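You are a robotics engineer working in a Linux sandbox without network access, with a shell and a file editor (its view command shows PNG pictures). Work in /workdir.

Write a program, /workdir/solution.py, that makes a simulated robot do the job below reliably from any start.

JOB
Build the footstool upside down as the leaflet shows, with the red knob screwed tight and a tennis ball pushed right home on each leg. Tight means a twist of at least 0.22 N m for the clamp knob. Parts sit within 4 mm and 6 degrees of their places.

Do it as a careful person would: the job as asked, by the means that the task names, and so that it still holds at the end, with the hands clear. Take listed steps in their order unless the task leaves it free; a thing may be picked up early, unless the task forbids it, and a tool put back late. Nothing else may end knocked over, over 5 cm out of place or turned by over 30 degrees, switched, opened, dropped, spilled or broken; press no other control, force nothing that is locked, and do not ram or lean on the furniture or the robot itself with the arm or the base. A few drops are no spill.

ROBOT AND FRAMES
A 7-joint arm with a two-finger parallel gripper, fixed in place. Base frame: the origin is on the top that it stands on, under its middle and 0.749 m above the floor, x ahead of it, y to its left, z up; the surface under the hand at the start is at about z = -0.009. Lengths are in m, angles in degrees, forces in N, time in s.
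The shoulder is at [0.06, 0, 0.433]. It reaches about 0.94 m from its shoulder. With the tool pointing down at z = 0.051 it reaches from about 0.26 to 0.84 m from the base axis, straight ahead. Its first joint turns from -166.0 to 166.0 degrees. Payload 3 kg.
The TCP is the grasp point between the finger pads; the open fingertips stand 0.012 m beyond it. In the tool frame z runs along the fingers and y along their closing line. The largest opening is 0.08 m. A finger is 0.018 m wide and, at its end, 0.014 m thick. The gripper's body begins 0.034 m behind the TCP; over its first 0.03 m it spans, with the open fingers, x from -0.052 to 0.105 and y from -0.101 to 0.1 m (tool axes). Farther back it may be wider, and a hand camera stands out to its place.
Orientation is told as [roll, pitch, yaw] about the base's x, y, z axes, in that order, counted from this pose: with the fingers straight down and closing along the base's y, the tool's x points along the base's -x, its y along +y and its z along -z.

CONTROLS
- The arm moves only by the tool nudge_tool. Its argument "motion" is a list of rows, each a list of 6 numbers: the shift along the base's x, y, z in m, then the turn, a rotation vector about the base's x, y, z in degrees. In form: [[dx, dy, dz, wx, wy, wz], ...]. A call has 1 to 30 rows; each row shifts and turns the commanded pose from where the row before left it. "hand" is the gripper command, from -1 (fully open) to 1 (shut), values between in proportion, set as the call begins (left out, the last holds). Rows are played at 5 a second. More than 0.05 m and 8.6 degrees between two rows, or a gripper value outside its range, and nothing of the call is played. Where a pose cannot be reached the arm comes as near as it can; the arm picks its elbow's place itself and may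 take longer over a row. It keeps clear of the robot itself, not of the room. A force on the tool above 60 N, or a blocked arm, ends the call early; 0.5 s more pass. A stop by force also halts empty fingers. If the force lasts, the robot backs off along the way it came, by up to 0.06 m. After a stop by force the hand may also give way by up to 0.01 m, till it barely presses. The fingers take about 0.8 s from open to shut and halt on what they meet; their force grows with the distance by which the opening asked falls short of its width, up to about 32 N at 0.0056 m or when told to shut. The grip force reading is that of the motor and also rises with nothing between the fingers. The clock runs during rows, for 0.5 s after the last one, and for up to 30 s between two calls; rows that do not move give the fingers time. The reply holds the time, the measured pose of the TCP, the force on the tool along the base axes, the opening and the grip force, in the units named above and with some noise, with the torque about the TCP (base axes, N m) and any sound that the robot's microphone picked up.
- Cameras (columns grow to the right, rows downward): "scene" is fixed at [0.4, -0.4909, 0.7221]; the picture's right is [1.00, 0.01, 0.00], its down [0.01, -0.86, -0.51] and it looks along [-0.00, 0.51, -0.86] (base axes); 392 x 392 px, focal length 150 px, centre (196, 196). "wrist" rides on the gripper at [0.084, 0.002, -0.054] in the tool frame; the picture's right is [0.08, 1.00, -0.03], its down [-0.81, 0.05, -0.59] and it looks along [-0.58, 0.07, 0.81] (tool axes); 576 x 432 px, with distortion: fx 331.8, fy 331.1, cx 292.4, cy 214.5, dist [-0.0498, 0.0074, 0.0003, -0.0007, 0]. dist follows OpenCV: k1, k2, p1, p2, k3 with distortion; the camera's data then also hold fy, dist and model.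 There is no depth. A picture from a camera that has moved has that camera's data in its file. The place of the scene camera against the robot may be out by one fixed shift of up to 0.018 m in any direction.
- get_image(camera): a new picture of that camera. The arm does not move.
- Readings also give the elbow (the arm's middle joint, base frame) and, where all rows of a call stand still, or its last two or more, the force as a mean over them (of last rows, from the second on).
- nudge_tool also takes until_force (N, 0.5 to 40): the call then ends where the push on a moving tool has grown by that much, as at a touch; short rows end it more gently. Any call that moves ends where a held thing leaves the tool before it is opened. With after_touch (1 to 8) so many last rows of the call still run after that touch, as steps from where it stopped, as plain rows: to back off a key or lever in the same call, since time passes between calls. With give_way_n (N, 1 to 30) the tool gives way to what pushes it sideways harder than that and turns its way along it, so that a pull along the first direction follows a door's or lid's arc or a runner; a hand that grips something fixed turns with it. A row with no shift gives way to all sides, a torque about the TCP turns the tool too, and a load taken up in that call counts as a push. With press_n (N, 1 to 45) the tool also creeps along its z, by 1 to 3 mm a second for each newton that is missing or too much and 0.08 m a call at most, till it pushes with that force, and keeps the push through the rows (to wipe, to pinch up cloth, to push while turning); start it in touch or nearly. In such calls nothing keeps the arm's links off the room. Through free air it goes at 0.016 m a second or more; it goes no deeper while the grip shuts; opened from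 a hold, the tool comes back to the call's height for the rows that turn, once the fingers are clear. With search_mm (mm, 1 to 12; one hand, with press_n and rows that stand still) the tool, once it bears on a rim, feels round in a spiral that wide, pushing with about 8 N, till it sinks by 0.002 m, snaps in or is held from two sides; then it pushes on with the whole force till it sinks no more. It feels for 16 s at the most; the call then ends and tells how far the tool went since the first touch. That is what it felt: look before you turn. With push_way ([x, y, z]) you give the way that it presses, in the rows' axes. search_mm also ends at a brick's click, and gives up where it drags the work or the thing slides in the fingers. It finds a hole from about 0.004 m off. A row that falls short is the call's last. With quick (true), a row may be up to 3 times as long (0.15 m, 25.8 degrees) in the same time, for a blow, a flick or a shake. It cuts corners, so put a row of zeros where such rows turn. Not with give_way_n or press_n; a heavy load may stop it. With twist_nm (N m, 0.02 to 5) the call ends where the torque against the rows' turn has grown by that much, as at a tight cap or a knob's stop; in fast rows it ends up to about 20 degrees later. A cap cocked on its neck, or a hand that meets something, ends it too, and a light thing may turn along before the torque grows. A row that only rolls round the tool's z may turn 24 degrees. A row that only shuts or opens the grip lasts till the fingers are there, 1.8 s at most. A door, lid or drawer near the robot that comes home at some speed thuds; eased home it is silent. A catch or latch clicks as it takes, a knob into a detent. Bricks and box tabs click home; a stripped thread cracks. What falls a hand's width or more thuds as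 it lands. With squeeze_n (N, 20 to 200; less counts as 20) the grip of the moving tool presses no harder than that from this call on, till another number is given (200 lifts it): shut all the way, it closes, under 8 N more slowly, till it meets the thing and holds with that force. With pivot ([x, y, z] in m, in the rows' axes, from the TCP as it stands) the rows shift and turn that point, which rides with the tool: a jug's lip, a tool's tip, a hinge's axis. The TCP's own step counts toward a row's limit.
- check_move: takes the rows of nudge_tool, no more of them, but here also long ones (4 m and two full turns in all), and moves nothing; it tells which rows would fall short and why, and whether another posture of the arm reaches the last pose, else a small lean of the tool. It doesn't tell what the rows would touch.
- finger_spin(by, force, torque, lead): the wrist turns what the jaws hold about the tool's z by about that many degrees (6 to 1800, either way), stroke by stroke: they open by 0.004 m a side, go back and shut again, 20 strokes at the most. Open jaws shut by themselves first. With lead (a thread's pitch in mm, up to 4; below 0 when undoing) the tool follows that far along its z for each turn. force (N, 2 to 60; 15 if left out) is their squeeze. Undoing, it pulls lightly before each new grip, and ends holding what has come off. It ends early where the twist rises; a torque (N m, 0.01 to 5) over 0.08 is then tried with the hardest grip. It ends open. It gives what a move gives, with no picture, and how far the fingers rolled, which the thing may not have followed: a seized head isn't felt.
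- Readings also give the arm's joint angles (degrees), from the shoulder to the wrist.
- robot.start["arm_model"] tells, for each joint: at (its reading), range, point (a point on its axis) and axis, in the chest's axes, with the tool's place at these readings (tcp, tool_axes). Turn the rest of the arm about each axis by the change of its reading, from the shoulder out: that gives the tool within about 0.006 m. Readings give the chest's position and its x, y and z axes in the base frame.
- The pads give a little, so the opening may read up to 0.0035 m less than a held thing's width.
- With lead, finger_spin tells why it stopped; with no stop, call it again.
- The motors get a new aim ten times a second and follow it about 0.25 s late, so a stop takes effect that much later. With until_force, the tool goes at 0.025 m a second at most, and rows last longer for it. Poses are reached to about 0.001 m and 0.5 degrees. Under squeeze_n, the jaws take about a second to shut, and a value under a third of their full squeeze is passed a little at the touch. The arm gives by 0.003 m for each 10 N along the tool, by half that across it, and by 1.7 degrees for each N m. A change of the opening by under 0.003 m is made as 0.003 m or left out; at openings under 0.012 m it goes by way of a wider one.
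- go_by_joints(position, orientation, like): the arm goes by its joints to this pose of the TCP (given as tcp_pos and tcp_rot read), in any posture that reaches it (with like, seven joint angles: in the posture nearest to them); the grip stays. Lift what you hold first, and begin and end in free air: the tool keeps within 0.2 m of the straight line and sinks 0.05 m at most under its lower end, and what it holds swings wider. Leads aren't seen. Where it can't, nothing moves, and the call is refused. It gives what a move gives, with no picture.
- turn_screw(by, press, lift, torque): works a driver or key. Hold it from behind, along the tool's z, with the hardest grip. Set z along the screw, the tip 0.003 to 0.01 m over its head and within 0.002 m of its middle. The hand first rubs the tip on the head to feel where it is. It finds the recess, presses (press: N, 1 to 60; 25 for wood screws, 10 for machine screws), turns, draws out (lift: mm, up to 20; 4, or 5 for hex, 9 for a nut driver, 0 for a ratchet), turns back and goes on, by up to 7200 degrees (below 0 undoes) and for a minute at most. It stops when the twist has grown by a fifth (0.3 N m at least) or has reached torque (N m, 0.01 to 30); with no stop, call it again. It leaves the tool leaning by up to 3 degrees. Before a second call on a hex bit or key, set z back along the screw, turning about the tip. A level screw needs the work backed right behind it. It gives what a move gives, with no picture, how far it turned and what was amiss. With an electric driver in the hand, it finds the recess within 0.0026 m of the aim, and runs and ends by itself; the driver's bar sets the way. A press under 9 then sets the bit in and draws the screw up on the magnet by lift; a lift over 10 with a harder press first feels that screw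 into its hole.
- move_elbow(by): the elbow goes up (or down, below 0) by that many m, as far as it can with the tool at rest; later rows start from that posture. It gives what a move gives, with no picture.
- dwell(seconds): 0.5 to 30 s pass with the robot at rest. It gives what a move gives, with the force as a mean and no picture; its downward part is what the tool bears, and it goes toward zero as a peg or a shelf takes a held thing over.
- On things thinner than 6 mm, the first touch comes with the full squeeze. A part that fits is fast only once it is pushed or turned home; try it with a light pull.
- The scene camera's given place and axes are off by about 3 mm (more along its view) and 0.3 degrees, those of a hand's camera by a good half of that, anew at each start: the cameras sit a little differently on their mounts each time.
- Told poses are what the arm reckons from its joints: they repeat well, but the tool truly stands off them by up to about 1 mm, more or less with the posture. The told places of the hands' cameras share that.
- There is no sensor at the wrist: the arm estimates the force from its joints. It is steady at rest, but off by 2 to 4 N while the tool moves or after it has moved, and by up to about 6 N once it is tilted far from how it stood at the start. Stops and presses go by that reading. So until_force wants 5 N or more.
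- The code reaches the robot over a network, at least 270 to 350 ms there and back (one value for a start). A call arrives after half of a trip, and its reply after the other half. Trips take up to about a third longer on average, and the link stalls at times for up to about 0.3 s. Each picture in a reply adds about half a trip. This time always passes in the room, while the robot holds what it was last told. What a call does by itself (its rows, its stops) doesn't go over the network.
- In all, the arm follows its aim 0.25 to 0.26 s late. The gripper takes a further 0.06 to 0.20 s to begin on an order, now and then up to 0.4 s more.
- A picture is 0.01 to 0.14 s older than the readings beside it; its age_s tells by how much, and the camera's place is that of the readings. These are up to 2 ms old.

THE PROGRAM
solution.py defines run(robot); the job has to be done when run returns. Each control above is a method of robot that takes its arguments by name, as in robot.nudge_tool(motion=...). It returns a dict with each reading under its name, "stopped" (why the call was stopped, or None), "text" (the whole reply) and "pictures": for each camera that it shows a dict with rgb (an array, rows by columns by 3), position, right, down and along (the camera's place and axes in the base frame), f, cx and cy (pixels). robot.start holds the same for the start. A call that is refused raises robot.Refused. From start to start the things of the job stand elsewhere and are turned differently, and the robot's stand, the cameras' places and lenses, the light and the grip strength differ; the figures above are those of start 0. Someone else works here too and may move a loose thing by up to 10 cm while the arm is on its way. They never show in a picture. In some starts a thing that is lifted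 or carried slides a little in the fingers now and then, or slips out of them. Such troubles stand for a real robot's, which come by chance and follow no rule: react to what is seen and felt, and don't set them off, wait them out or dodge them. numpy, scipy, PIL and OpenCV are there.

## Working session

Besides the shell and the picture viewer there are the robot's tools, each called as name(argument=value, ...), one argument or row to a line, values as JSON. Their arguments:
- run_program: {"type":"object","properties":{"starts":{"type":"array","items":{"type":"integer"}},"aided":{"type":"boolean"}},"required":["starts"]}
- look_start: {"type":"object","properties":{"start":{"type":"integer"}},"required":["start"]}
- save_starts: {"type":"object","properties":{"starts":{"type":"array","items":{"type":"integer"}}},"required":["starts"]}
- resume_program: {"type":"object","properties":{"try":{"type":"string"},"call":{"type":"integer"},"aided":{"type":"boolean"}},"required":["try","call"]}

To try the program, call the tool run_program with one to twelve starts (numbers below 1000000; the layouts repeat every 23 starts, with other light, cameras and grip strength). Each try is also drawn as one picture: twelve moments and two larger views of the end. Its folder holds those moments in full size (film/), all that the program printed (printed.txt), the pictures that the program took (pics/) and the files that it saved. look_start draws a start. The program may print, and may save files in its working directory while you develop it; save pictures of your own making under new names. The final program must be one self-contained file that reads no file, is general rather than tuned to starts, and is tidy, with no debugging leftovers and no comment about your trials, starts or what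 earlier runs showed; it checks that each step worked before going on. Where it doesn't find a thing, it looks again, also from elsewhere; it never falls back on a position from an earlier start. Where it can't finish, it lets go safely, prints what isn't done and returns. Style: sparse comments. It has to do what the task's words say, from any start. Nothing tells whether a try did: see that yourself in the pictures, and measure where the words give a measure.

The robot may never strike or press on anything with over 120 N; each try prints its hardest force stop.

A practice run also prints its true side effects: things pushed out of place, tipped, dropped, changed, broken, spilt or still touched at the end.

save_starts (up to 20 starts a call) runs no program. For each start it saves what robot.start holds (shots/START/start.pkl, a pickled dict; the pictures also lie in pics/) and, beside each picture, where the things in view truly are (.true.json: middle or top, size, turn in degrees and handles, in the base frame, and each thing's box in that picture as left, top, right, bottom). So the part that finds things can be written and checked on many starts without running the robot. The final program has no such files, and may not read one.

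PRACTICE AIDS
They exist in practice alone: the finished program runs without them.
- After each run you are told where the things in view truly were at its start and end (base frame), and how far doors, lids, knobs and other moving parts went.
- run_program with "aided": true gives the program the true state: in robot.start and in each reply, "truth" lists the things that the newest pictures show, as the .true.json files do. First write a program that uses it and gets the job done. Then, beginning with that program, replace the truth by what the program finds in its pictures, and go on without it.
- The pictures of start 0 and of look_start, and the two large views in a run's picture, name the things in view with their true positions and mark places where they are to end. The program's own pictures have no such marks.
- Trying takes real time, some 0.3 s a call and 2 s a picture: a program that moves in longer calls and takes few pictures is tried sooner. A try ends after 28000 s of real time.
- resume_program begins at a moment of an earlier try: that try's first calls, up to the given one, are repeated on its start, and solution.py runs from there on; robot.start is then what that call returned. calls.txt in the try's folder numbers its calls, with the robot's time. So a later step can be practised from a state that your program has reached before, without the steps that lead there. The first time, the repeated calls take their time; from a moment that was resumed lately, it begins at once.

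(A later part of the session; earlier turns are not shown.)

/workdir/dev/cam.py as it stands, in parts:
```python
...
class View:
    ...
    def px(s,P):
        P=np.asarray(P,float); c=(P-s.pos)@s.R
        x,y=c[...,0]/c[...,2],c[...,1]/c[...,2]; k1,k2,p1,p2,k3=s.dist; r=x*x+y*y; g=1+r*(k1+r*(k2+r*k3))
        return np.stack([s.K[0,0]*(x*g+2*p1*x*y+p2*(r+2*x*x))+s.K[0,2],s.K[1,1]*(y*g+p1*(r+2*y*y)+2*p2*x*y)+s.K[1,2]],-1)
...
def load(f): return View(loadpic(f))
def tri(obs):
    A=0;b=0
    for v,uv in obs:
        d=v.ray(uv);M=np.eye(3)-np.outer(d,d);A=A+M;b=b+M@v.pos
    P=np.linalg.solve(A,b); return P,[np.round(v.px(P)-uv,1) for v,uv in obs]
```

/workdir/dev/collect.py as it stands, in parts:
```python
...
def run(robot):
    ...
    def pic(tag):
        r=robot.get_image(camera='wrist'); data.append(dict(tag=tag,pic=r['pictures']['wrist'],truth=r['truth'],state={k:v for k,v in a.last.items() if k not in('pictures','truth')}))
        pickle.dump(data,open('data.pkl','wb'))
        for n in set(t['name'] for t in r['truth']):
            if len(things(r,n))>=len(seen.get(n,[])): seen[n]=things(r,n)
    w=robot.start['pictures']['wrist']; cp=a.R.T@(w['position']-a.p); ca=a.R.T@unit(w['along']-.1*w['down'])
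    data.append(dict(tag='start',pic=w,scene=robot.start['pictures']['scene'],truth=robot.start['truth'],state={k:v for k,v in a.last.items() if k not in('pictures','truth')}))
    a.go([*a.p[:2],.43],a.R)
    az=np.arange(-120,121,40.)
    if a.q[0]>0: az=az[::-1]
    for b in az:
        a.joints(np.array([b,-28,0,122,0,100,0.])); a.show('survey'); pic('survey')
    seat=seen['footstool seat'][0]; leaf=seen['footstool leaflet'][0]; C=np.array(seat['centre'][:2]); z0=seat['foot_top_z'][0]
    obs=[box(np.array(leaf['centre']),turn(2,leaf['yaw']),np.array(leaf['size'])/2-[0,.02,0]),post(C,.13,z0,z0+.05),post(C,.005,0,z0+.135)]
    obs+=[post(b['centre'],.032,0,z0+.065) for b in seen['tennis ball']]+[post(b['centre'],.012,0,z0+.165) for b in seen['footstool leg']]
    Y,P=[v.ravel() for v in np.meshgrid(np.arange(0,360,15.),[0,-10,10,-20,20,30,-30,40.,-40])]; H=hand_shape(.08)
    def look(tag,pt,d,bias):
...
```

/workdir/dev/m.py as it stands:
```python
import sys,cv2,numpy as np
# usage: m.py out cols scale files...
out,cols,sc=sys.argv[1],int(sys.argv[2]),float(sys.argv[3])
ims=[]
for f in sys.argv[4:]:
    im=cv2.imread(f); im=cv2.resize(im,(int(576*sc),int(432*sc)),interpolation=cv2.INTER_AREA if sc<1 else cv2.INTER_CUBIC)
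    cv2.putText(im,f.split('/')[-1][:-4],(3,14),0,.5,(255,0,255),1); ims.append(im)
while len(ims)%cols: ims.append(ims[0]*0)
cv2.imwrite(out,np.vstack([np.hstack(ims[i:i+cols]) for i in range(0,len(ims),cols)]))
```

run_program(
  starts=[0,2,3,5,6,8,9,12,14,16,19,21],
  aided=true,
)

```text
start 0: the program crashed; ended at 2 s after 2 calls; force stops 0; side effects: none; picture: runs/014_start0/film.png
truly, at the start (base frame, m): footstool leg middle [0.622, 0.117, 0.07], turned -122.0 degrees; footstool leg middle [0.162, -0.327, 0.07], turned 3.0 degrees; footstool leg middle [0.553, 0.06, 0.07], turned 29.0 degrees; footstool leg middle [0.134, -0.416, 0.07], turned -45.0 degrees; cross brace middle [0.042, -0.302, 0.002], turned -37.0 degrees; tennis ball middle [0.549, 0.154, 0.024], turned -107.0 degrees; tennis ball middle [0.488, 0.082, 0.024], turned -140.0 degrees; tennis ball middle [0.477, 0.214, 0.024], turned -16.0 degrees; tennis ball middle [0.416, 0.142, 0.024], turned 2.0 degrees; clamp knob middle [0.235, -0.367, 0.002], turned 16.0 degrees; tennis ball tray middle [0.508, 0.127, 0.005], turned -130.0 degrees; footstool leaflet middle [0.701, -0.032, 0.118], turned -132.0 degrees
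truly, at the end (base frame, m): footstool leg middle [0.622, 0.117, 0.07], turned -122.0 degrees; footstool leg middle [0.162, -0.327, 0.07], turned 3.0 degrees; footstool leg middle [0.553, 0.06, 0.07], turned 29.0 degrees; footstool leg middle [0.134, -0.416, 0.07], turned -45.0 degrees; cross brace middle [0.042, -0.302, 0.002], turned -37.0 degrees; tennis ball middle [0.549, 0.154, 0.024], turned -107.0 degrees; tennis ball middle [0.488, 0.082, 0.024], turned -140.0 degrees; tennis ball middle [0.477, 0.214, 0.024], turned -16.0 degrees; tennis ball middle [0.416, 0.142, 0.024], turned 2.0 degrees; clamp knob middle [0.235, -0.367, 0.002], turned 16.0 degrees; tennis ball tray middle [0.508, 0.127, 0.005], turned -130.0 degrees
Traceback (most recent call last):
  File "/workdir/dev/collect.py", line 15, in run
    a.joints(np.array([b,-28,0,122,0,100,0.])); a.show('survey'); pic('survey')
    ~~~~~~~~^^^^^^^^^^^^^^^^^^^^^^^^^^^^^^^^^^
  File "/workdir/dev/plan.py", line 61, in joints
    s.last = s.r.go_by_joints(position=p.tolist(), orientation=Rotation.from_matrix(R @ DOWN).as_euler('xyz', degrees=True).tolist(), like=[float(v) for v in q])
             ~~~~~~~~~~~~~~~~^^^^^^^^^^^^^^^^^^^^^^^^^^^^^^^^^^^^^^^^^^^^^^^^^^^^^^^^^^^^^^^^^^^^^^^^^^^^^^^^^^^^^^^^^^^^^^^^^^^^^^^^^^^^^^^^^^^^^^^^^^^^^^^^^^^^
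Refused: it found no way there; nothing moved

start 2: the program crashed; ended at 2 s after 2 calls; force stops 0; side effects: none; picture: runs/014_start2/film.png
truly, at the start (base frame, m): footstool leg middle [0.623, 0.098, 0.079], turned 11.0 degrees; footstool leg middle [0.209, -0.381, 0.079], turned 139.0 degrees; footstool leg middle [0.575, 0.047, 0.079], turned -134.0 degrees; footstool leg middle [0.17, -0.439, 0.079], turned -171.0 degrees; cross brace middle [0.09, -0.315, 0.007], turned 67.0 degrees; tennis ball middle [0.548, 0.142, 0.03], turned 94.0 degrees; tennis ball middle [0.479, 0.07, 0.03], turned 7.0 degrees; tennis ball middle [0.511, 0.219, 0.03], turned 88.0 degrees; tennis ball middle [0.407, 0.138, 0.03], turned 89.0 degrees; clamp knob middle [0.261, -0.329, 0.011], turned -37.0 degrees; tennis ball tray middle [0.503, 0.116, 0.01], turned -134.0 degrees; footstool leaflet middle [0.7, -0.037, 0.118], turned -131.0 degrees
truly, at the end (base frame, m): footstool leg middle [0.623, 0.098, 0.079], turned 11.0 degrees; footstool leg middle [0.209, -0.381, 0.079], turned 139.0 degrees; footstool leg middle [0.575, 0.047, 0.079], turned -134.0 degrees; footstool leg middle [0.17, -0.439, 0.079], turned -171.0 degrees; cross brace middle [0.09, -0.315, 0.007], turned 67.0 degrees; tennis ball middle [0.548, 0.142, 0.03], turned 94.0 degrees; tennis ball middle [0.479, 0.07, 0.03], turned 7.0 degrees; tennis ball middle [0.511, 0.219, 0.03], turned 88.0 degrees; tennis ball middle [0.407, 0.138, 0.03], turned 89.0 degrees; clamp knob middle [0.261, -0.329, 0.011], turned -37.0 degrees; tennis ball tray middle [0.503, 0.116, 0.01], turned -134.0 degrees
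Traceback (most recent call last):
  File "/workdir/dev/collect.py", line 15, in run
    a.joints(np.array([b,-28,0,122,0,100,0.])); a.show('survey'); pic('survey')
    ~~~~~~~~^^^^^^^^^^^^^^^^^^^^^^^^^^^^^^^^^^
  File "/workdir/dev/plan.py", line 61, in joints
    s.last = s.r.go_by_joints(position=p.tolist(), orientation=Rotation.from_matrix(R @ DOWN).as_euler('xyz', degrees=True).tolist(), like=[float(v) for v in q])
             ~~~~~~~~~~~~~~~~^^^^^^^^^^^^^^^^^^^^^^^^^^^^^^^^^^^^^^^^^^^^^^^^^^^^^^^^^^^^^^^^^^^^^^^^^^^^^^^^^^^^^^^^^^^^^^^^^^^^^^^^^^^^^^^^^^^^^^^^^^^^^^^^^^^^
Refused: it found no way there; nothing moved

start 3: the program crashed; ended at 2 s after 2 calls; force stops 0; side effects: none; picture: runs/014_start3/film.png
truly, at the start (base frame, m): footstool leg middle [0.636, 0.086, 0.069], turned 47.0 degrees; footstool leg middle [0.36, 0.605, 0.069], turned -112.0 degrees; footstool leg middle [0.606, 0.144, 0.069], turned 9.0 degrees; footstool leg middle [0.321, 0.656, 0.069], turned 119.0 degrees; cross brace middle [0.47, 0.672, 0.002], turned -58.0 degrees; tennis ball middle [0.697, 0.14, 0.023], turned -91.0 degrees; tennis ball middle [0.654, 0.221, 0.023], turned 160.0 degrees; tennis ball middle [0.779, 0.183, 0.023], turned 15.0 degrees; tennis ball middle [0.736, 0.265, 0.023], turned 173.0 degrees; clamp knob middle [0.386, 0.562, 0.005], turned 3.0 degrees
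truly, at the end (base frame, m): footstool leg middle [0.636, 0.086, 0.069], turned 47.0 degrees; footstool leg middle [0.36, 0.605, 0.069], turned -112.0 degrees; footstool leg middle [0.606, 0.144, 0.069], turned 9.0 degrees; footstool leg middle [0.321, 0.656, 0.069], turned 119.0 degrees; cross brace middle [0.47, 0.672, 0.002], turned -58.0 degrees; tennis ball middle [0.697, 0.14, 0.023], turned -91.0 degrees; tennis ball middle [0.654, 0.221, 0.023], turned 160.0 degrees; tennis ball middle [0.779, 0.183, 0.023], turned 15.0 degrees; tennis ball middle [0.736, 0.265, 0.023], turned 173.0 degrees; clamp knob middle [0.386, 0.562, 0.005], turned 3.0 degrees
Traceback (most recent call last):
  File "/workdir/dev/collect.py", line 15, in run
    a.joints(np.array([b,-28,0,122,0,100,0.])); a.show('survey'); pic('survey')
    ~~~~~~~~^^^^^^^^^^^^^^^^^^^^^^^^^^^^^^^^^^
  File "/workdir/dev/plan.py", line 61, in joints
    s.last = s.r.go_by_joints(position=p.tolist(), orientation=Rotation.from_matrix(R @ DOWN).as_euler('xyz', degrees=True).tolist(), like=[float(v) for v in q])
             ~~~~~~~~~~~~~~~~^^^^^^^^^^^^^^^^^^^^^^^^^^^^^^^^^^^^^^^^^^^^^^^^^^^^^^^^^^^^^^^^^^^^^^^^^^^^^^^^^^^^^^^^^^^^^^^^^^^^^^^^^^^^^^^^^^^^^^^^^^^^^^^^^^^^
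Refused: it found no way there; nothing moved

start 5: the program crashed; ended at 2 s after 2 calls; force stops 0; side effects: none; picture: runs/014_start5/film.png
truly, at the start (base frame, m): footstool leg middle [0.331, 0.624, 0.081], turned -124.0 degrees; footstool leg middle [0.441, 0.026, 0.081], turned 72.0 degrees; footstool leg middle [0.341, 0.555, 0.081], turned -39.0 degrees; footstool leg middle [0.482, -0.03, 0.081], turned 115.0 degrees; cross brace middle [0.325, -0.045, 0.01], turned 133.0 degrees; tennis ball middle [0.25, 0.592, 0.033], turned -131.0 degrees; tennis ball middle [0.265, 0.494, 0.033], turned 37.0 degrees; tennis ball middle [0.171, 0.715, 0.029], turned -88.0 degrees; tennis ball middle [0.167, 0.479, 0.033], turned -168.0 degrees; clamp knob middle [0.403, 0.05, 0.013], turned 66.0 degrees; footstool leaflet middle [0.489, 0.598, 0.125], turned -83.0 degrees; footstool seat middle [0.306, 0.279, 0.066], turned -116.0 degrees; tennis ball tray middle [0.243, 0.54, 0.012], turned -82.0 degrees
truly, at the end (base frame, m): footstool leg middle [0.331, 0.624, 0.081], turned -124.0 degrees; footstool leg middle [0.441, 0.026, 0.081], turned 72.0 degrees; footstool leg middle [0.341, 0.555, 0.081], turned -39.0 degrees; footstool leg middle [0.482, -0.03, 0.081], turned 115.0 degrees; cross brace middle [0.325, -0.045, 0.01], turned 133.0 degrees; tennis ball middle [0.25, 0.592, 0.033], turned -131.0 degrees; tennis ball middle [0.265, 0.494, 0.033], turned 37.0 degrees; tennis ball middle [0.171, 0.715, 0.029], turned -88.0 degrees; tennis ball middle [0.167, 0.479, 0.033], turned -168.0 degrees; clamp knob middle [0.403, 0.05, 0.013], turned 66.0 degrees; footstool leaflet middle [0.489, 0.598, 0.125], turned -83.0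 degrees; footstool seat middle [0.306, 0.279, 0.066], turned -116.0 degrees
Traceback (most recent call last):
  File "/workdir/dev/collect.py", line 15, in run
    a.joints(np.array([b,-28,0,122,0,100,0.])); a.show('survey'); pic('survey')
    ~~~~~~~~^^^^^^^^^^^^^^^^^^^^^^^^^^^^^^^^^^
  File "/workdir/dev/plan.py", line 61, in joints
    s.last = s.r.go_by_joints(position=p.tolist(), orientation=Rotation.from_matrix(R @ DOWN).as_euler('xyz', degrees=True).tolist(), like=[float(v) for v in q])
             ~~~~~~~~~~~~~~~~^^^^^^^^^^^^^^^^^^^^^^^^^^^^^^^^^^^^^^^^^^^^^^^^^^^^^^^^^^^^^^^^^^^^^^^^^^^^^^^^^^^^^^^^^^^^^^^^^^^^^^^^^^^^^^^^^^^^^^^^^^^^^^^^^^^^
Refused: it found no way there; nothing moved

start 6: the program crashed; ended at 2 s after 2 calls; force stops 0; side effects: none; picture: runs/014_start6/film.png
truly, at the start (base frame, m): footstool leg middle [0.79, 0.207, 0.073], turned -20.0 degrees; footstool leg middle [0.09, 0.245, 0.073], turned 108.0 degrees; footstool leg middle [0.725, 0.206, 0.073], turned 135.0 degrees; footstool leg middle [0.061, 0.274, 0.073], turned 98.0 degrees; cross brace middle [0.179, 0.341, 0.006], turned -143.0 degrees; tennis ball middle [0.77, 0.285, 0.027], turned 9.0 degrees; tennis ball middle [0.678, 0.284, 0.027], turned 89.0 degrees; tennis ball middle [0.769, 0.378, 0.027], turned -175.0 degrees; tennis ball middle [0.676, 0.376, 0.027], turned 140.0 degrees; clamp knob middle [0.19, 0.207, 0.009], turned -42.0 degrees; brace tray middle [0.164, 0.318, 0.009], turned 148.0 degrees; footstool seat middle [0.457, 0.268, 0.059], turned -118.0 degrees
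truly, at the end (base frame, m): footstool leg middle [0.79, 0.207, 0.073], turned -20.0 degrees; footstool leg middle [0.09, 0.245, 0.073], turned 108.0 degrees; footstool leg middle [0.725, 0.206, 0.073], turned 135.0 degrees; footstool leg middle [0.061, 0.274, 0.073], turned 98.0 degrees; cross brace middle [0.179, 0.341, 0.006], turned -143.0 degrees; tennis ball middle [0.77, 0.285, 0.027], turned 9.0 degrees; tennis ball middle [0.678, 0.284, 0.027], turned 89.0 degrees; tennis ball middle [0.769, 0.378, 0.027], turned -175.0 degrees; tennis ball middle [0.676, 0.376, 0.027], turned 140.0 degrees; clamp knob middle [0.19, 0.207, 0.009], turned -42.0 degrees
Traceback (most recent call last):
  File "/workdir/dev/collect.py", line 15, in run
    a.joints(np.array([b,-28,0,122,0,100,0.])); a.show('survey'); pic('survey')
    ~~~~~~~~^^^^^^^^^^^^^^^^^^^^^^^^^^^^^^^^^^
  File "/workdir/dev/plan.py", line 61, in joints
    s.last = s.r.go_by_joints(position=p.tolist(), orientation=Rotation.from_matrix(R @ DOWN).as_euler('xyz', degrees=True).tolist(), like=[float(v) for v in q])
             ~~~~~~~~~~~~~~~~^^^^^^^^^^^^^^^^^^^^^^^^^^^^^^^^^^^^^^^^^^^^^^^^^^^^^^^^^^^^^^^^^^^^^^^^^^^^^^^^^^^^^^^^^^^^^^^^^^^^^^^^^^^^^^^^^^^^^^^^^^^^^^^^^^^^
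Refused: it found no way there; nothing moved

start 8: the program crashed; ended at 19 s after 14 calls; force stops 0; side effects: none; picture: runs/014_start8/film.png
truly, at the start (base frame, m): footstool leg middle [0.093, -0.701, 0.08], turned 38.0 degrees; footstool leg middle [0.194, -0.024, 0.08], turned -50.0 degrees; footstool leg middle [0.101, -0.633, 0.08], turned 107.0 degrees; footstool leg middle [0.19, 0.045, 0.08], turned 2.0 degrees; cross brace middle [0.339, -0.003, 0.009], turned -89.0 degrees; tennis ball middle [0.179, -0.691, 0.032], turned -127.0 degrees; tennis ball middle [0.189, -0.593, 0.032], turned -148.0 degrees; tennis ball middle [0.276, -0.702, 0.032], turned -178.0 degrees; tennis ball middle [0.287, -0.604, 0.032], turned 79.0 degrees; clamp knob middle [0.196, -0.066, 0.013], turned -63.0 degrees; footstool leaflet middle [-0.054, -0.622, 0.124], turned 83.0 degrees
truly, at the end (base frame, m): footstool leg middle [0.093, -0.701, 0.08], turned 38.0 degrees; footstool leg middle [0.194, -0.024, 0.08], turned -50.0 degrees; footstool leg middle [0.101, -0.633, 0.08], turned 107.0 degrees; footstool leg middle [0.19, 0.045, 0.08], turned 2.0 degrees; cross brace middle [0.339, -0.003, 0.009], turned -89.0 degrees; tennis ball middle [0.179, -0.691, 0.032], turned -127.0 degrees; tennis ball middle [0.189, -0.593, 0.032], turned -148.0 degrees; tennis ball middle [0.276, -0.702, 0.032], turned -178.0 degrees; tennis ball middle [0.287, -0.604, 0.032], turned 79.0 degrees; clamp knob middle [0.196, -0.066, 0.013], turned -63.0 degrees
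Traceback (most recent call last):
  File "/workdir/dev/collect.py", line 15, in run
    a.joints(np.array([b,-28,0,122,0,100,0.])); a.show('survey'); pic('survey')
    ~~~~~~~~^^^^^^^^^^^^^^^^^^^^^^^^^^^^^^^^^^
  File "/workdir/dev/plan.py", line 61, in joints
    s.last = s.r.go_by_joints(position=p.tolist(), orientation=Rotation.from_matrix(R @ DOWN).as_euler('xyz', degrees=True).tolist(), like=[float(v) for v in q])
             ~~~~~~~~~~~~~~~~^^^^^^^^^^^^^^^^^^^^^^^^^^^^^^^^^^^^^^^^^^^^^^^^^^^^^^^^^^^^^^^^^^^^^^^^^^^^^^^^^^^^^^^^^^^^^^^^^^^^^^^^^^^^^^^^^^^^^^^^^^^^^^^^^^^^
Refused: it found no way there; nothing moved

start 9: the program crashed; ended at 2 s after 2 calls; force stops 0; side effects: none; picture: runs/014_start9/film.png
truly, at the start (base frame, m): footstool leg middle [0.587, 0.182, 0.078], turned -40.0 degrees; footstool leg middle [0.239, -0.299, 0.078], turned -165.0 degrees; footstool leg middle [0.575, 0.125, 0.078], turned -124.0 degrees; footstool leg middle [0.211, -0.361, 0.078], turned -84.0 degrees; cross brace middle [0.133, -0.257, 0.008], turned -105.0 degrees; tennis ball middle [0.538, 0.214, 0.031], turned 152.0 degrees; tennis ball middle [0.479, 0.137, 0.031], turned 173.0 degrees; tennis ball middle [0.526, 0.347, 0.027], turned -43.0 degrees; tennis ball middle [0.402, 0.196, 0.031], turned 173.0 degrees; clamp knob middle [0.331, -0.29, 0.008], turned 50.0 degrees; tennis ball tray middle [0.497, 0.184, 0.011], turned -127.0 degrees; footstool leaflet middle [0.701, 0.049, 0.127], turned -127.0 degrees
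truly, at the end (base frame, m): footstool leg middle [0.587, 0.182, 0.078], turned -40.0 degrees; footstool leg middle [0.239, -0.299, 0.078], turned -165.0 degrees; footstool leg middle [0.575, 0.125, 0.078], turned -124.0 degrees; footstool leg middle [0.211, -0.361, 0.078], turned -84.0 degrees; cross brace middle [0.133, -0.257, 0.008], turned -105.0 degrees; tennis ball middle [0.538, 0.214, 0.031], turned 152.0 degrees; tennis ball middle [0.479, 0.137, 0.031], turned 173.0 degrees; tennis ball middle [0.526, 0.347, 0.027], turned -43.0 degrees; tennis ball middle [0.402, 0.196, 0.031], turned 173.0 degrees; clamp knob middle [0.331, -0.29, 0.008], turned 50.0 degrees; tennis ball tray middle [0.497, 0.184, 0.011], turned -127.0 degrees
Traceback (most recent call last):
  File "/workdir/dev/collect.py", line 15, in run
    a.joints(np.array([b,-28,0,122,0,100,0.])); a.show('survey'); pic('survey')
    ~~~~~~~~^^^^^^^^^^^^^^^^^^^^^^^^^^^^^^^^^^
  File "/workdir/dev/plan.py", line 61, in joints
    s.last = s.r.go_by_joints(position=p.tolist(), orientation=Rotation.from_matrix(R @ DOWN).as_euler('xyz', degrees=True).tolist(), like=[float(v) for v in q])
             ~~~~~~~~~~~~~~~~^^^^^^^^^^^^^^^^^^^^^^^^^^^^^^^^^^^^^^^^^^^^^^^^^^^^^^^^^^^^^^^^^^^^^^^^^^^^^^^^^^^^^^^^^^^^^^^^^^^^^^^^^^^^^^^^^^^^^^^^^^^^^^^^^^^^
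Refused: it found no way there; nothing moved

start 12: the program crashed; ended at 2 s after 2 calls; force stops 0; side effects: none; picture: runs/014_start12/film.png
truly, at the start (base frame, m): footstool leg middle [0.693, 0.077, 0.081], turned -38.0 degrees; footstool leg middle [0.283, 0.637, 0.081], turned 144.0 degrees; footstool leg middle [0.652, 0.133, 0.081], turned -24.0 degrees; footstool leg middle [0.264, 0.704, 0.081], turned 159.0 degrees; cross brace middle [0.397, 0.657, 0.009], turned -77.0 degrees; tennis ball middle [0.749, 0.143, 0.032], turned -131.0 degrees; tennis ball middle [0.69, 0.223, 0.032], turned -162.0 degrees; tennis ball middle [0.83, 0.202, 0.032], turned 29.0 degrees; tennis ball middle [0.771, 0.282, 0.032], turned 126.0 degrees; clamp knob middle [0.291, 0.546, 0.013], turned -149.0 degrees; footstool leaflet middle [0.545, 0.02, 0.124], turned 128.0 degrees
truly, at the end (base frame, m): footstool leg middle [0.693, 0.077, 0.081], turned -38.0 degrees; footstool leg middle [0.283, 0.637, 0.081], turned 144.0 degrees; footstool leg middle [0.652, 0.133, 0.081], turned -24.0 degrees; footstool leg middle [0.264, 0.704, 0.081], turned 159.0 degrees; cross brace middle [0.397, 0.657, 0.009], turned -77.0 degrees; tennis ball middle [0.749, 0.143, 0.032], turned -131.0 degrees; tennis ball middle [0.69, 0.223, 0.032], turned -162.0 degrees; tennis ball middle [0.83, 0.202, 0.032], turned 29.0 degrees; tennis ball middle [0.771, 0.282, 0.032], turned 126.0 degrees; clamp knob middle [0.291, 0.546, 0.013], turned -149.0 degrees; footstool leaflet middle [0.545, 0.02, 0.124], turned 128.0 degrees
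Traceback (most recent call last):
  File "/workdir/dev/collect.py", line 15, in run
    a.joints(np.array([b,-28,0,122,0,100,0.])); a.show('survey'); pic('survey')
    ~~~~~~~~^^^^^^^^^^^^^^^^^^^^^^^^^^^^^^^^^^
  File "/workdir/dev/plan.py", line 61, in joints
    s.last = s.r.go_by_joints(position=p.tolist(), orientation=Rotation.from_matrix(R @ DOWN).as_euler('xyz', degrees=True).tolist(), like=[float(v) for v in q])
             ~~~~~~~~~~~~~~~~^^^^^^^^^^^^^^^^^^^^^^^^^^^^^^^^^^^^^^^^^^^^^^^^^^^^^^^^^^^^^^^^^^^^^^^^^^^^^^^^^^^^^^^^^^^^^^^^^^^^^^^^^^^^^^^^^^^^^^^^^^^^^^^^^^^^
Refused: it found no way there; nothing moved

start 14: the program crashed; ended at 2 s after 2 calls; force stops 0; side effects: none; picture: runs/014_start14/film.png
truly, at the start (base frame, m): footstool leg middle [0.632, 0.093, 0.08], turned 123.0 degrees; footstool leg middle [0.15, -0.436, 0.08], turned 108.0 degrees; footstool leg middle [0.587, 0.044, 0.08], turned 148.0 degrees; footstool leg middle [0.093, -0.472, 0.08], turned 150.0 degrees; cross brace middle [0.085, -0.319, 0.011], turned -62.0 degrees; tennis ball middle [0.559, 0.134, 0.033], turned -111.0 degrees; tennis ball middle [0.494, 0.064, 0.033], turned 167.0 degrees; tennis ball middle [0.489, 0.199, 0.033], turned -56.0 degrees; tennis ball middle [0.424, 0.129, 0.033], turned -141.0 degrees; footstool leaflet middle [0.7, -0.062, 0.132], turned -136.0 degrees; footstool seat middle [0.319, -0.097, 0.065], turned -152.0 degrees; tennis ball tray middle [0.516, 0.109, 0.013], turned -133.0 degrees
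truly, at the end (base frame, m): footstool leg middle [0.632, 0.093, 0.08], turned 123.0 degrees; footstool leg middle [0.15, -0.436, 0.08], turned 108.0 degrees; footstool leg middle [0.587, 0.044, 0.08], turned 148.0 degrees; footstool leg middle [0.093, -0.472, 0.08], turned 150.0 degrees; cross brace middle [0.085, -0.319, 0.011], turned -62.0 degrees; tennis ball middle [0.559, 0.134, 0.033], turned -111.0 degrees; tennis ball middle [0.494, 0.064, 0.033], turned 167.0 degrees; tennis ball middle [0.489, 0.199, 0.033], turned -56.0 degrees; tennis ball middle [0.424, 0.129, 0.033], turned -141.0 degrees; footstool leaflet middle [0.7, -0.062, 0.132], turned -136.0 degrees; footstool seat middle [0.319, -0.097, 0.065], turned -152.0 degrees
Traceback (most recent call last):
  File "/workdir/dev/collect.py", line 15, in run
    a.joints(np.array([b,-28,0,122,0,100,0.])); a.show('survey'); pic('survey')
    ~~~~~~~~^^^^^^^^^^^^^^^^^^^^^^^^^^^^^^^^^^
  File "/workdir/dev/plan.py", line 61, in joints
    s.last = s.r.go_by_joints(position=p.tolist(), orientation=Rotation.from_matrix(R @ DOWN).as_euler('xyz', degrees=True).tolist(), like=[float(v) for v in q])
             ~~~~~~~~~~~~~~~~^^^^^^^^^^^^^^^^^^^^^^^^^^^^^^^^^^^^^^^^^^^^^^^^^^^^^^^^^^^^^^^^^^^^^^^^^^^^^^^^^^^^^^^^^^^^^^^^^^^^^^^^^^^^^^^^^^^^^^^^^^^^^^^^^^^^
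Refused: it found no way there; nothing moved

start 16: the program crashed; ended at 2 s after 2 calls; force stops 0; side effects: none; picture: runs/014_start16/film.png
truly, at the start (base frame, m): footstool leg middle [0.749, -0.047, 0.076], turned -103.0 degrees; footstool leg middle [0.412, 0.588, 0.076], turned -90.0 degrees; footstool leg middle [0.695, 0.03, 0.076], turned -71.0 degrees; footstool leg middle [0.4, 0.655, 0.076], turned -35.0 degrees; cross brace middle [0.542, 0.604, 0.007], turned -178.0 degrees; tennis ball middle [0.81, 0.011, 0.029], turned 92.0 degrees; tennis ball middle [0.761, 0.094, 0.029], turned -36.0 degrees; tennis ball middle [0.9, -0.032, 0.026], turned -176.0 degrees; tennis ball middle [0.844, 0.143, 0.029], turned -179.0 degrees; clamp knob middle [0.409, 0.528, 0.01], turned 94.0 degrees; brace tray middle [0.507, 0.606, 0.009], turned 101.0 degrees
truly, at the end (base frame, m): footstool leg middle [0.749, -0.047, 0.076], turned -103.0 degrees; footstool leg middle [0.412, 0.588, 0.076], turned -90.0 degrees; footstool leg middle [0.695, 0.03, 0.076], turned -71.0 degrees; footstool leg middle [0.4, 0.655, 0.076], turned -35.0 degrees; cross brace middle [0.542, 0.604, 0.007], turned -178.0 degrees; tennis ball middle [0.81, 0.011, 0.029], turned 92.0 degrees; tennis ball middle [0.761, 0.094, 0.029], turned -36.0 degrees; tennis ball middle [0.9, -0.032, 0.026], turned -176.0 degrees; tennis ball middle [0.844, 0.143, 0.029], turned -179.0 degrees; clamp knob middle [0.409, 0.528, 0.01], turned 94.0 degrees
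Traceback (most recent call last):
  File "/workdir/dev/collect.py", line 15, in run
    a.joints(np.array([b,-28,0,122,0,100,0.])); a.show('survey'); pic('survey')
    ~~~~~~~~^^^^^^^^^^^^^^^^^^^^^^^^^^^^^^^^^^
  File "/workdir/dev/plan.py", line 61, in joints
    s.last = s.r.go_by_joints(position=p.tolist(), orientation=Rotation.from_matrix(R @ DOWN).as_euler('xyz', degrees=True).tolist(), like=[float(v) for v in q])
             ~~~~~~~~~~~~~~~~^^^^^^^^^^^^^^^^^^^^^^^^^^^^^^^^^^^^^^^^^^^^^^^^^^^^^^^^^^^^^^^^^^^^^^^^^^^^^^^^^^^^^^^^^^^^^^^^^^^^^^^^^^^^^^^^^^^^^^^^^^^^^^^^^^^^
Refused: it found no way there; nothing moved

start 19: the program crashed; ended at 2 s after 2 calls; force stops 0; side effects: none; picture: runs/014_start19/film.png
truly, at the start (base frame, m): footstool leg middle [0.786, 0.408, 0.072], turned -28.0 degrees; footstool leg middle [0.372, -0.121, 0.072], turned -172.0 degrees; footstool leg middle [0.748, 0.352, 0.072], turned 101.0 degrees; footstool leg middle [0.324, -0.168, 0.072], turned -68.0 degrees; cross brace middle [0.279, -0.025, 0.003], turned 44.0 degrees; tennis ball middle [0.708, 0.438, 0.025], turned -23.0 degrees; tennis ball middle [0.653, 0.359, 0.025], turned -150.0 degrees; tennis ball middle [0.628, 0.492, 0.025], turned -118.0 degrees; tennis ball middle [0.574, 0.413, 0.025], turned -148.0 degrees; clamp knob middle [0.423, -0.095, 0.007], turned -172.0 degrees; footstool seat middle [0.504, 0.167, 0.057], turned -150.0 degrees; brace tray middle [0.305, -0.052, 0.006], turned -136.0 degrees
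truly, at the end (base frame, m): footstool leg middle [0.786, 0.408, 0.072], turned -28.0 degrees; footstool leg middle [0.372, -0.121, 0.072], turned -172.0 degrees; footstool leg middle [0.748, 0.352, 0.072], turned 101.0 degrees; footstool leg middle [0.324, -0.168, 0.072], turned -68.0 degrees; cross brace middle [0.279, -0.025, 0.003], turned 44.0 degrees; tennis ball middle [0.708, 0.438, 0.025], turned -23.0 degrees; tennis ball middle [0.653, 0.359, 0.025], turned -150.0 degrees; tennis ball middle [0.628, 0.492, 0.025], turned -118.0 degrees; tennis ball middle [0.574, 0.413, 0.025], turned -148.0 degrees; clamp knob middle [0.423, -0.095, 0.007], turned -172.0 degrees; footstool seat middle [0.504, 0.167, 0.057], turned -150.0 degrees
Traceback (most recent call last):
  File "/workdir/dev/collect.py", line 15, in run
    a.joints(np.array([b,-28,0,122,0,100,0.])); a.show('survey'); pic('survey')
    ~~~~~~~~^^^^^^^^^^^^^^^^^^^^^^^^^^^^^^^^^^
  File "/workdir/dev/plan.py", line 61, in joints
    s.last = s.r.go_by_joints(position=p.tolist(), orientation=Rotation.from_matrix(R @ DOWN).as_euler('xyz', degrees=True).tolist(), like=[float(v) for v in q])
             ~~~~~~~~~~~~~~~~^^^^^^^^^^^^^^^^^^^^^^^^^^^^^^^^^^^^^^^^^^^^^^^^^^^^^^^^^^^^^^^^^^^^^^^^^^^^^^^^^^^^^^^^^^^^^^^^^^^^^^^^^^^^^^^^^^^^^^^^^^^^^^^^^^^^
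Refused: it found no way there; nothing moved

start 21: the program crashed; ended at 2 s after 2 calls; force stops 0; side effects: none; picture: runs/014_start21/film.png
truly, at the start (base frame, m): footstool leg middle [0.721, 0.225, 0.074], turned -82.0 degrees; footstool leg middle [0.211, 0.556, 0.074], turned -174.0 degrees; footstool leg middle [0.673, 0.273, 0.074], turned -25.0 degrees; footstool leg middle [0.147, 0.578, 0.074], turned -128.0 degrees; cross brace middle [0.26, 0.661, 0.004], turned -23.0 degrees; tennis ball middle [0.766, 0.297, 0.026], turned -84.0 degrees; tennis ball middle [0.697, 0.366, 0.026], turned 19.0 degrees; tennis ball middle [0.835, 0.367, 0.026], turned 47.0 degrees; tennis ball middle [0.766, 0.435, 0.026], turned 102.0 degrees; clamp knob middle [0.267, 0.522, 0.007], turned 143.0 degrees; footstool leaflet middle [0.589, 0.14, 0.115], turned 141.0 degrees; footstool seat middle [0.507, 0.503, 0.059], turned 180.0 degrees
truly, at the end (base frame, m): footstool leg middle [0.721, 0.225, 0.074], turned -82.0 degrees; footstool leg middle [0.211, 0.556, 0.074], turned -174.0 degrees; footstool leg middle [0.673, 0.273, 0.074], turned -25.0 degrees; footstool leg middle [0.147, 0.578, 0.074], turned -128.0 degrees; cross brace middle [0.26, 0.661, 0.004], turned -23.0 degrees; tennis ball middle [0.766, 0.297, 0.026], turned -84.0 degrees; tennis ball middle [0.697, 0.366, 0.026], turned 19.0 degrees; tennis ball middle [0.835, 0.367, 0.026], turned 47.0 degrees; tennis ball middle [0.766, 0.435, 0.026], turned 102.0 degrees; clamp knob middle [0.267, 0.522, 0.007], turned 143.0 degrees
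Traceback (most recent call last):
  File "/workdir/dev/collect.py", line 15, in run
    a.joints(np.array([b,-28,0,122,0,100,0.])); a.show('survey'); pic('survey')
    ~~~~~~~~^^^^^^^^^^^^^^^^^^^^^^^^^^^^^^^^^^
  File "/workdir/dev/plan.py", line 61, in joints
    s.last = s.r.go_by_joints(position=p.tolist(), orientation=Rotation.from_matrix(R @ DOWN).as_euler('xyz', degrees=True).tolist(), like=[float(v) for v in q])
             ~~~~~~~~~~~~~~~~^^^^^^^^^^^^^^^^^^^^^^^^^^^^^^^^^^^^^^^^^^^^^^^^^^^^^^^^^^^^^^^^^^^^^^^^^^^^^^^^^^^^^^^^^^^^^^^^^^^^^^^^^^^^^^^^^^^^^^^^^^^^^^^^^^^^
Refused: it found no way there; nothing moved
```

```bash
cd /workdir; grep -c REFUSED runs/0{14..25}*/log.txt | tr '\n' ' '; cat runs/*_start8/log.txt | sed 's/  */ /g' | cut -c1-110
```

```text
runs/014_start0/log.txt:0 runs/014_start12/log.txt:0 runs/014_start14/log.txt:0 runs/014_start16/log.txt:0 runs/014_start19/log.txt:0 runs/014_start2/log.txt:0 runs/014_start21/log.txt:0 runs/014_start3/log.txt:0 runs/014_start5/log.txt:0 runs/014_start6/log.txt:0 runs/014_start8/log.txt:0 runs/014_start9/log.txt:0 survey t5.0 [-0.1142 -0.302 0.5841] [0.0 14.2 -119.9] [0.8 2.5 -1.6] [-0.24 -0.07 -0.31] 0.0801 0.0 
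survey t7.5 [0.1217 -0.3434 0.5836] [-0.2 14.2 -79.9] [1.2 1.3 -1.3] [-0.18 0.02 -0.04] 0.0801 0.1 
survey t10.1 [0.3275 -0.2236 0.5843] [-0.1 14.2 -40.0] [-0.1 1.1 -1.0] [-0.27 -0.16 -0.17] 0.0801 0.0 
survey t12.7 [0.4085 0.0003 0.584] [-0.4 14.1 -0.1] [0.5 0.7 -0.6] [-0.01 0.03 -0.08] 0.0801 0.1 
survey t15.2 [0.3267 0.2247 0.5841] [-0.1 14.1 40.1] [0.6 -1.4 -1.3] [0.03 0.12 -0.05] 0.0801 0.0 
survey t17.8 [0.1199 0.3435 0.5838] [-0.1 13.9 80.0] [0.9 -1.3 -0.4] [0.2 0.1 -0.02] 0.0801 0.0 grep: runs/015*/log.txt: No such file or directory
grep: runs/016*/log.txt: No such file or directory
grep: runs/017*/log.txt: No such file or directory
grep: runs/018*/log.txt: No such file or directory
grep: runs/019*/log.txt: No such file or directory
grep: runs/020*/log.txt: No such file or directory
grep: runs/021*/log.txt: No such file or directory
grep: runs/022*/log.txt: No such file or directory
grep: runs/023*/log.txt: No such file or directory
grep: runs/024*/log.txt: No such file or directory
grep: runs/025*/log.txt: No such file or directory
```

```bash
cd /workdir
cat > tmp/t.py <<'E'
import sys; sys.path.insert(0,'dev')
from cam import *
np.set_printoptions(precision=3,suppress=True)
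def O(s,x,y):
    i=s%12; return load(f'shots/{s}/pics/000_scene.png'),(np.array([x-480*(i%4),y-480*(i//4)])+.5)*392/480-.5
print('post foot',tri([O(10,1223,1085),O(8,345,1088),O(5,878,838),O(2,1078,214),O(17,828,660)]))
print('corner',tri([O(10,1166,1139),O(8,360,1179),O(5,789,729),O(2,1175,248),O(17,757,675)]))
print('corner',tri([O(10,1088,1069),O(8,286,1117),O(17,738,627)]))
print('corner',tri([O(10,1249,1082),O(2,1066,276),O(17,846,662)]))
E
python3 tmp/t.py
sed -i 's/az=np.arange(-120,121,40.)/az=np.arange(-100,101,40.)/' dev/collect.py
```

```text
post foot (array([-0.17 ,  0.168,  0.088]), [array([2.6, 0.9]), array([ 0.6, -1.1]), array([ 3.3, -0.1]), array([1.4, 0.9]), array([-1.6, -0.1])])
corner (array([ 0.129,  0.065, -0.099]), [array([-10.4,   5. ]), array([-0. , -5.1]), array([14.6,  7.9]), array([-5.5, -6. ]), array([-8.2,  6.1])])
corner (array([ 0.059, -0.23 ,  0.12 ]), [array([ 17.8, -14. ]), array([24.4, 42.4]), array([ 10. , -13.9])])
corner (array([-0.373,  0.088, -0.068]), [array([-5.9,  1.1]), array([-17.4,  -4.8]), array([-8.2,  5.2])])
```

```bash
cd /workdir; cat > tmp/t.py <<'E'
import sys; sys.path.insert(0,'dev')
from cam import *
ims=[]
for s in (0,2,5,6,8,10,12,17):
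    v=load(f'shots/{s}/pics/000_scene.png')
    g=np.linspace(-.4,.4,267);X,Y=np.meshgrid(g,-g);uv=v.px(np.stack([X,Y,0*X+.1],-1)).astype('f4')
    im=cv2.remap(v.rgb[...,::-1],uv[...,0],uv[...,1],1)
    for i in range(1,8):
        for j in range(1,8): cv2.circle(im,(round(i*33.3),round(j*33.3)),1,(0,0,255) if 4 in(i,j) else (0,255,255),-1)
    cv2.putText(im,str(s),(3,14),0,.5,(255,0,255),1);ims.append(im)
cv2.imwrite('tmp/a.png',np.vstack([np.hstack(ims[:4]),np.hstack(ims[4:])]))
E
python3 tmp/t.py
```

```text
(no output)
```

View /workdir/tmp/a.png

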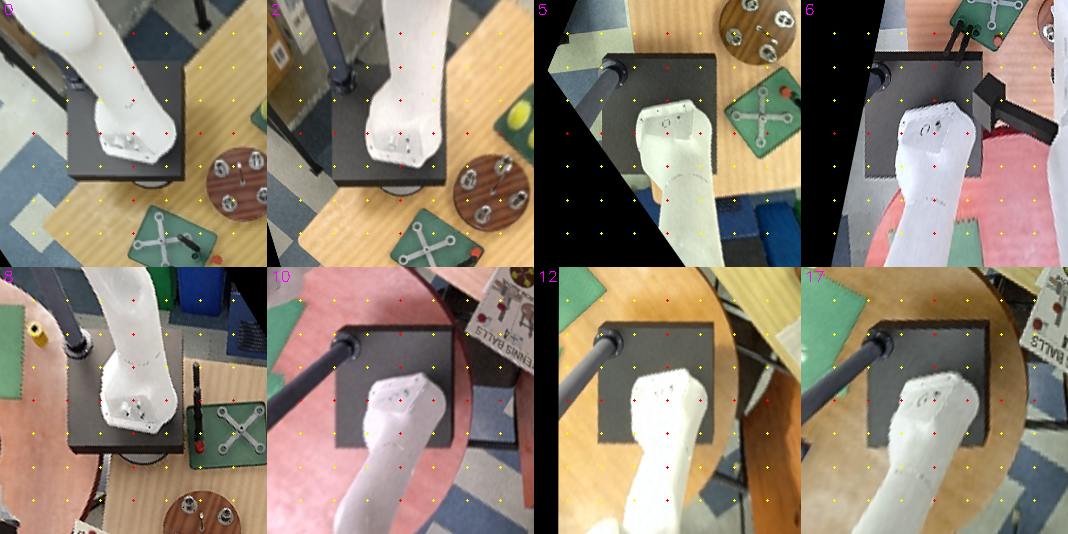

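run_program(
  starts=[8],
  aided=true,
)

```text
start 8: the program crashed; ended at 19 s after 13 calls; force stops 0; side effects: none; picture: runs/015_start8/film.png
truly, at the start (base frame, m): footstool leg middle [0.093, -0.701, 0.08], turned 38.0 degrees; footstool leg middle [0.194, -0.024, 0.08], turned -50.0 degrees; footstool leg middle [0.101, -0.633, 0.08], turned 107.0 degrees; footstool leg middle [0.19, 0.045, 0.08], turned 2.0 degrees; cross brace middle [0.339, -0.003, 0.009], turned -89.0 degrees; tennis ball middle [0.179, -0.691, 0.032], turned -127.0 degrees; tennis ball middle [0.189, -0.593, 0.032], turned -148.0 degrees; tennis ball middle [0.276, -0.702, 0.032], turned -178.0 degrees; tennis ball middle [0.287, -0.604, 0.032], turned 79.0 degrees; clamp knob middle [0.196, -0.066, 0.013], turned -63.0 degrees; footstool leaflet middle [-0.054, -0.622, 0.124], turned 83.0 degrees
truly, at the end (base frame, m): footstool leg middle [0.093, -0.701, 0.08], turned 38.0 degrees; footstool leg middle [0.194, -0.024, 0.08], turned -50.0 degrees; footstool leg middle [0.101, -0.633, 0.08], turned 107.0 degrees; footstool leg middle [0.19, 0.045, 0.08], turned 2.0 degrees; cross brace middle [0.339, -0.003, 0.009], turned -89.0 degrees; tennis ball middle [0.179, -0.691, 0.032], turned -127.0 degrees; tennis ball middle [0.189, -0.593, 0.032], turned -148.0 degrees; tennis ball middle [0.276, -0.702, 0.032], turned -178.0 degrees; tennis ball middle [0.287, -0.604, 0.032], turned 79.0 degrees; clamp knob middle [0.196, -0.066, 0.013], turned -63.0 degrees
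Traceback (most recent call last):
  File "/workdir/dev/collect.py", line 16, in run
    seat=seen['footstool seat'][0]; leaf=seen['footstool leaflet'][0]; C=np.array(seat['centre'][:2]); z0=seat['foot_top_z'][0]
         ~~~~^^^^^^^^^^^^^^^^^^
KeyError: 'footstool seat'
```

```bash
cd /workdir; D=$(ls -d runs/* | tail -1); tail -n +7 $D/log.txt | sed 's/  */ /g' | cut -c1-110
```

```text
(no output)
```

```bash
cd /workdir
D=runs/015_start8; F=($(ls $D/pics/*wrist.png)); python3 dev/m.py tmp/b.png 3 .7 ${F[@]:1}; python3 -c "
import pickle
for d in pickle.load(open('$D/data.pkl','rb')): print(sorted(set(t['name'][-7:] for t in d['truth'])))"
```

```text
['is ball', 'leaflet', 'mp knob', 'ool leg', 's brace']
['is ball', 'mp knob', 'ool leg', 's brace']
['is ball', 'mp knob', 'ool leg', 's brace']
['is ball', 'mp knob', 'ool leg', 's brace']
['is ball', 'mp knob', 'ool leg', 's brace']
['is ball', 'mp knob', 'ool leg', 's brace']
['is ball', 'mp knob', 'ool leg', 's brace']
```

View /workdir/tmp/b.png

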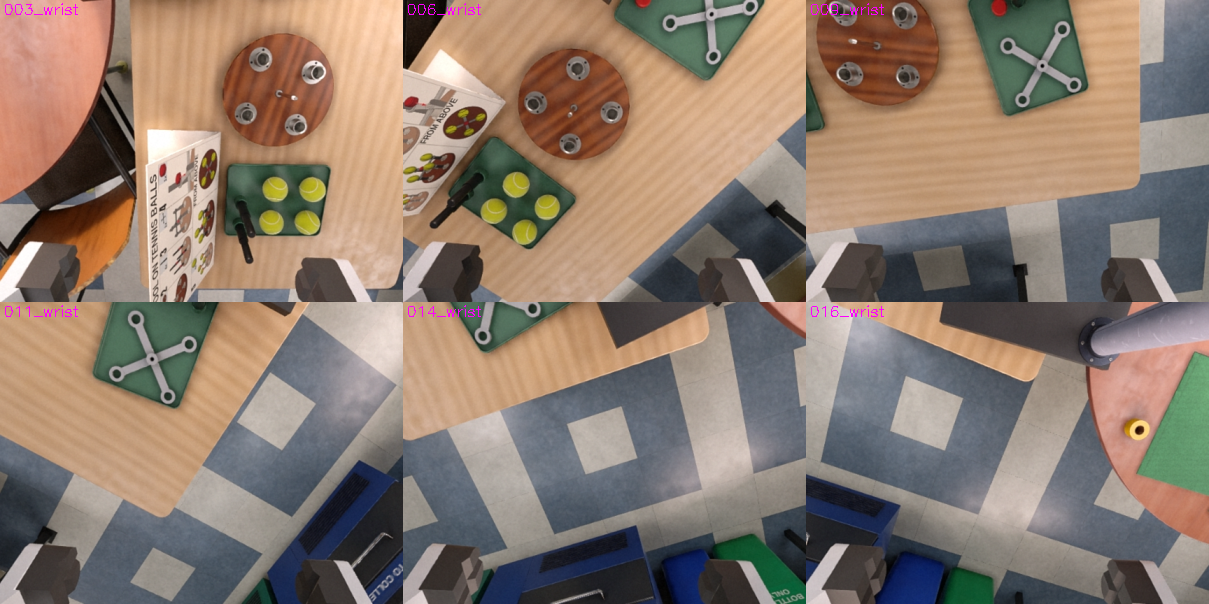

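```bash
cd /workdir; cat > tmp/t.py <<'E'
import sys; sys.path.insert(0,'dev')
from cam import *
def ortho(f,c,ex,ey,h=.03,n=480):
    v=load(f); g=np.linspace(-h,h,n);X,Y=np.meshgrid(g,-g)
    uv=v.px(np.array(c)+X[...,None]*ex+Y[...,None]*ey).astype('f4'); im=cv2.remap(v.rgb[...,::-1],uv[...,0],uv[...,1],cv2.INTER_CUBIC)
    im=(255*(im/255.)**.7).astype('u1')
    st=.005*1.023
    for i in range(-30,31):
        p=round((n-1)/2*(1+i*st/h)); L=3 if i%2 else 7
        cv2.line(im,(p,n//2-L),(p,n//2+L),(255,0,255));cv2.line(im,(n//2-L,p),(n//2+L,p),(255,0,255))
    return im
X,Y,Z=np.eye(3)
def side(f,c,h):
    v=load(f);d=np.array(c)-v.pos;e=np.cross(d,Z);return ortho(f,c,e/np.linalg.norm(e),Z,h)
a=np.radians(25+45);e=np.array([np.cos(a),np.sin(a),0]);e2=np.cross(Z,e)
ims=[ortho('runs/004_start1/pics/008_wrist.png',[.2311,.0795,.0515],X*1.013,Y*1.013),ortho('runs/004_start1/pics/008_wrist.png',[.2311,.0795,.019],X*1.013,Y*1.013),
ortho('runs/010_start18/pics/086_wrist.png',np.array([.289,-.126,.005])+e*.05*1.023,e,e2,.07)]
cv2.imwrite('tmp/a.png',np.hstack(ims))
E
python3 tmp/t.py
```

```text
(no output)
```

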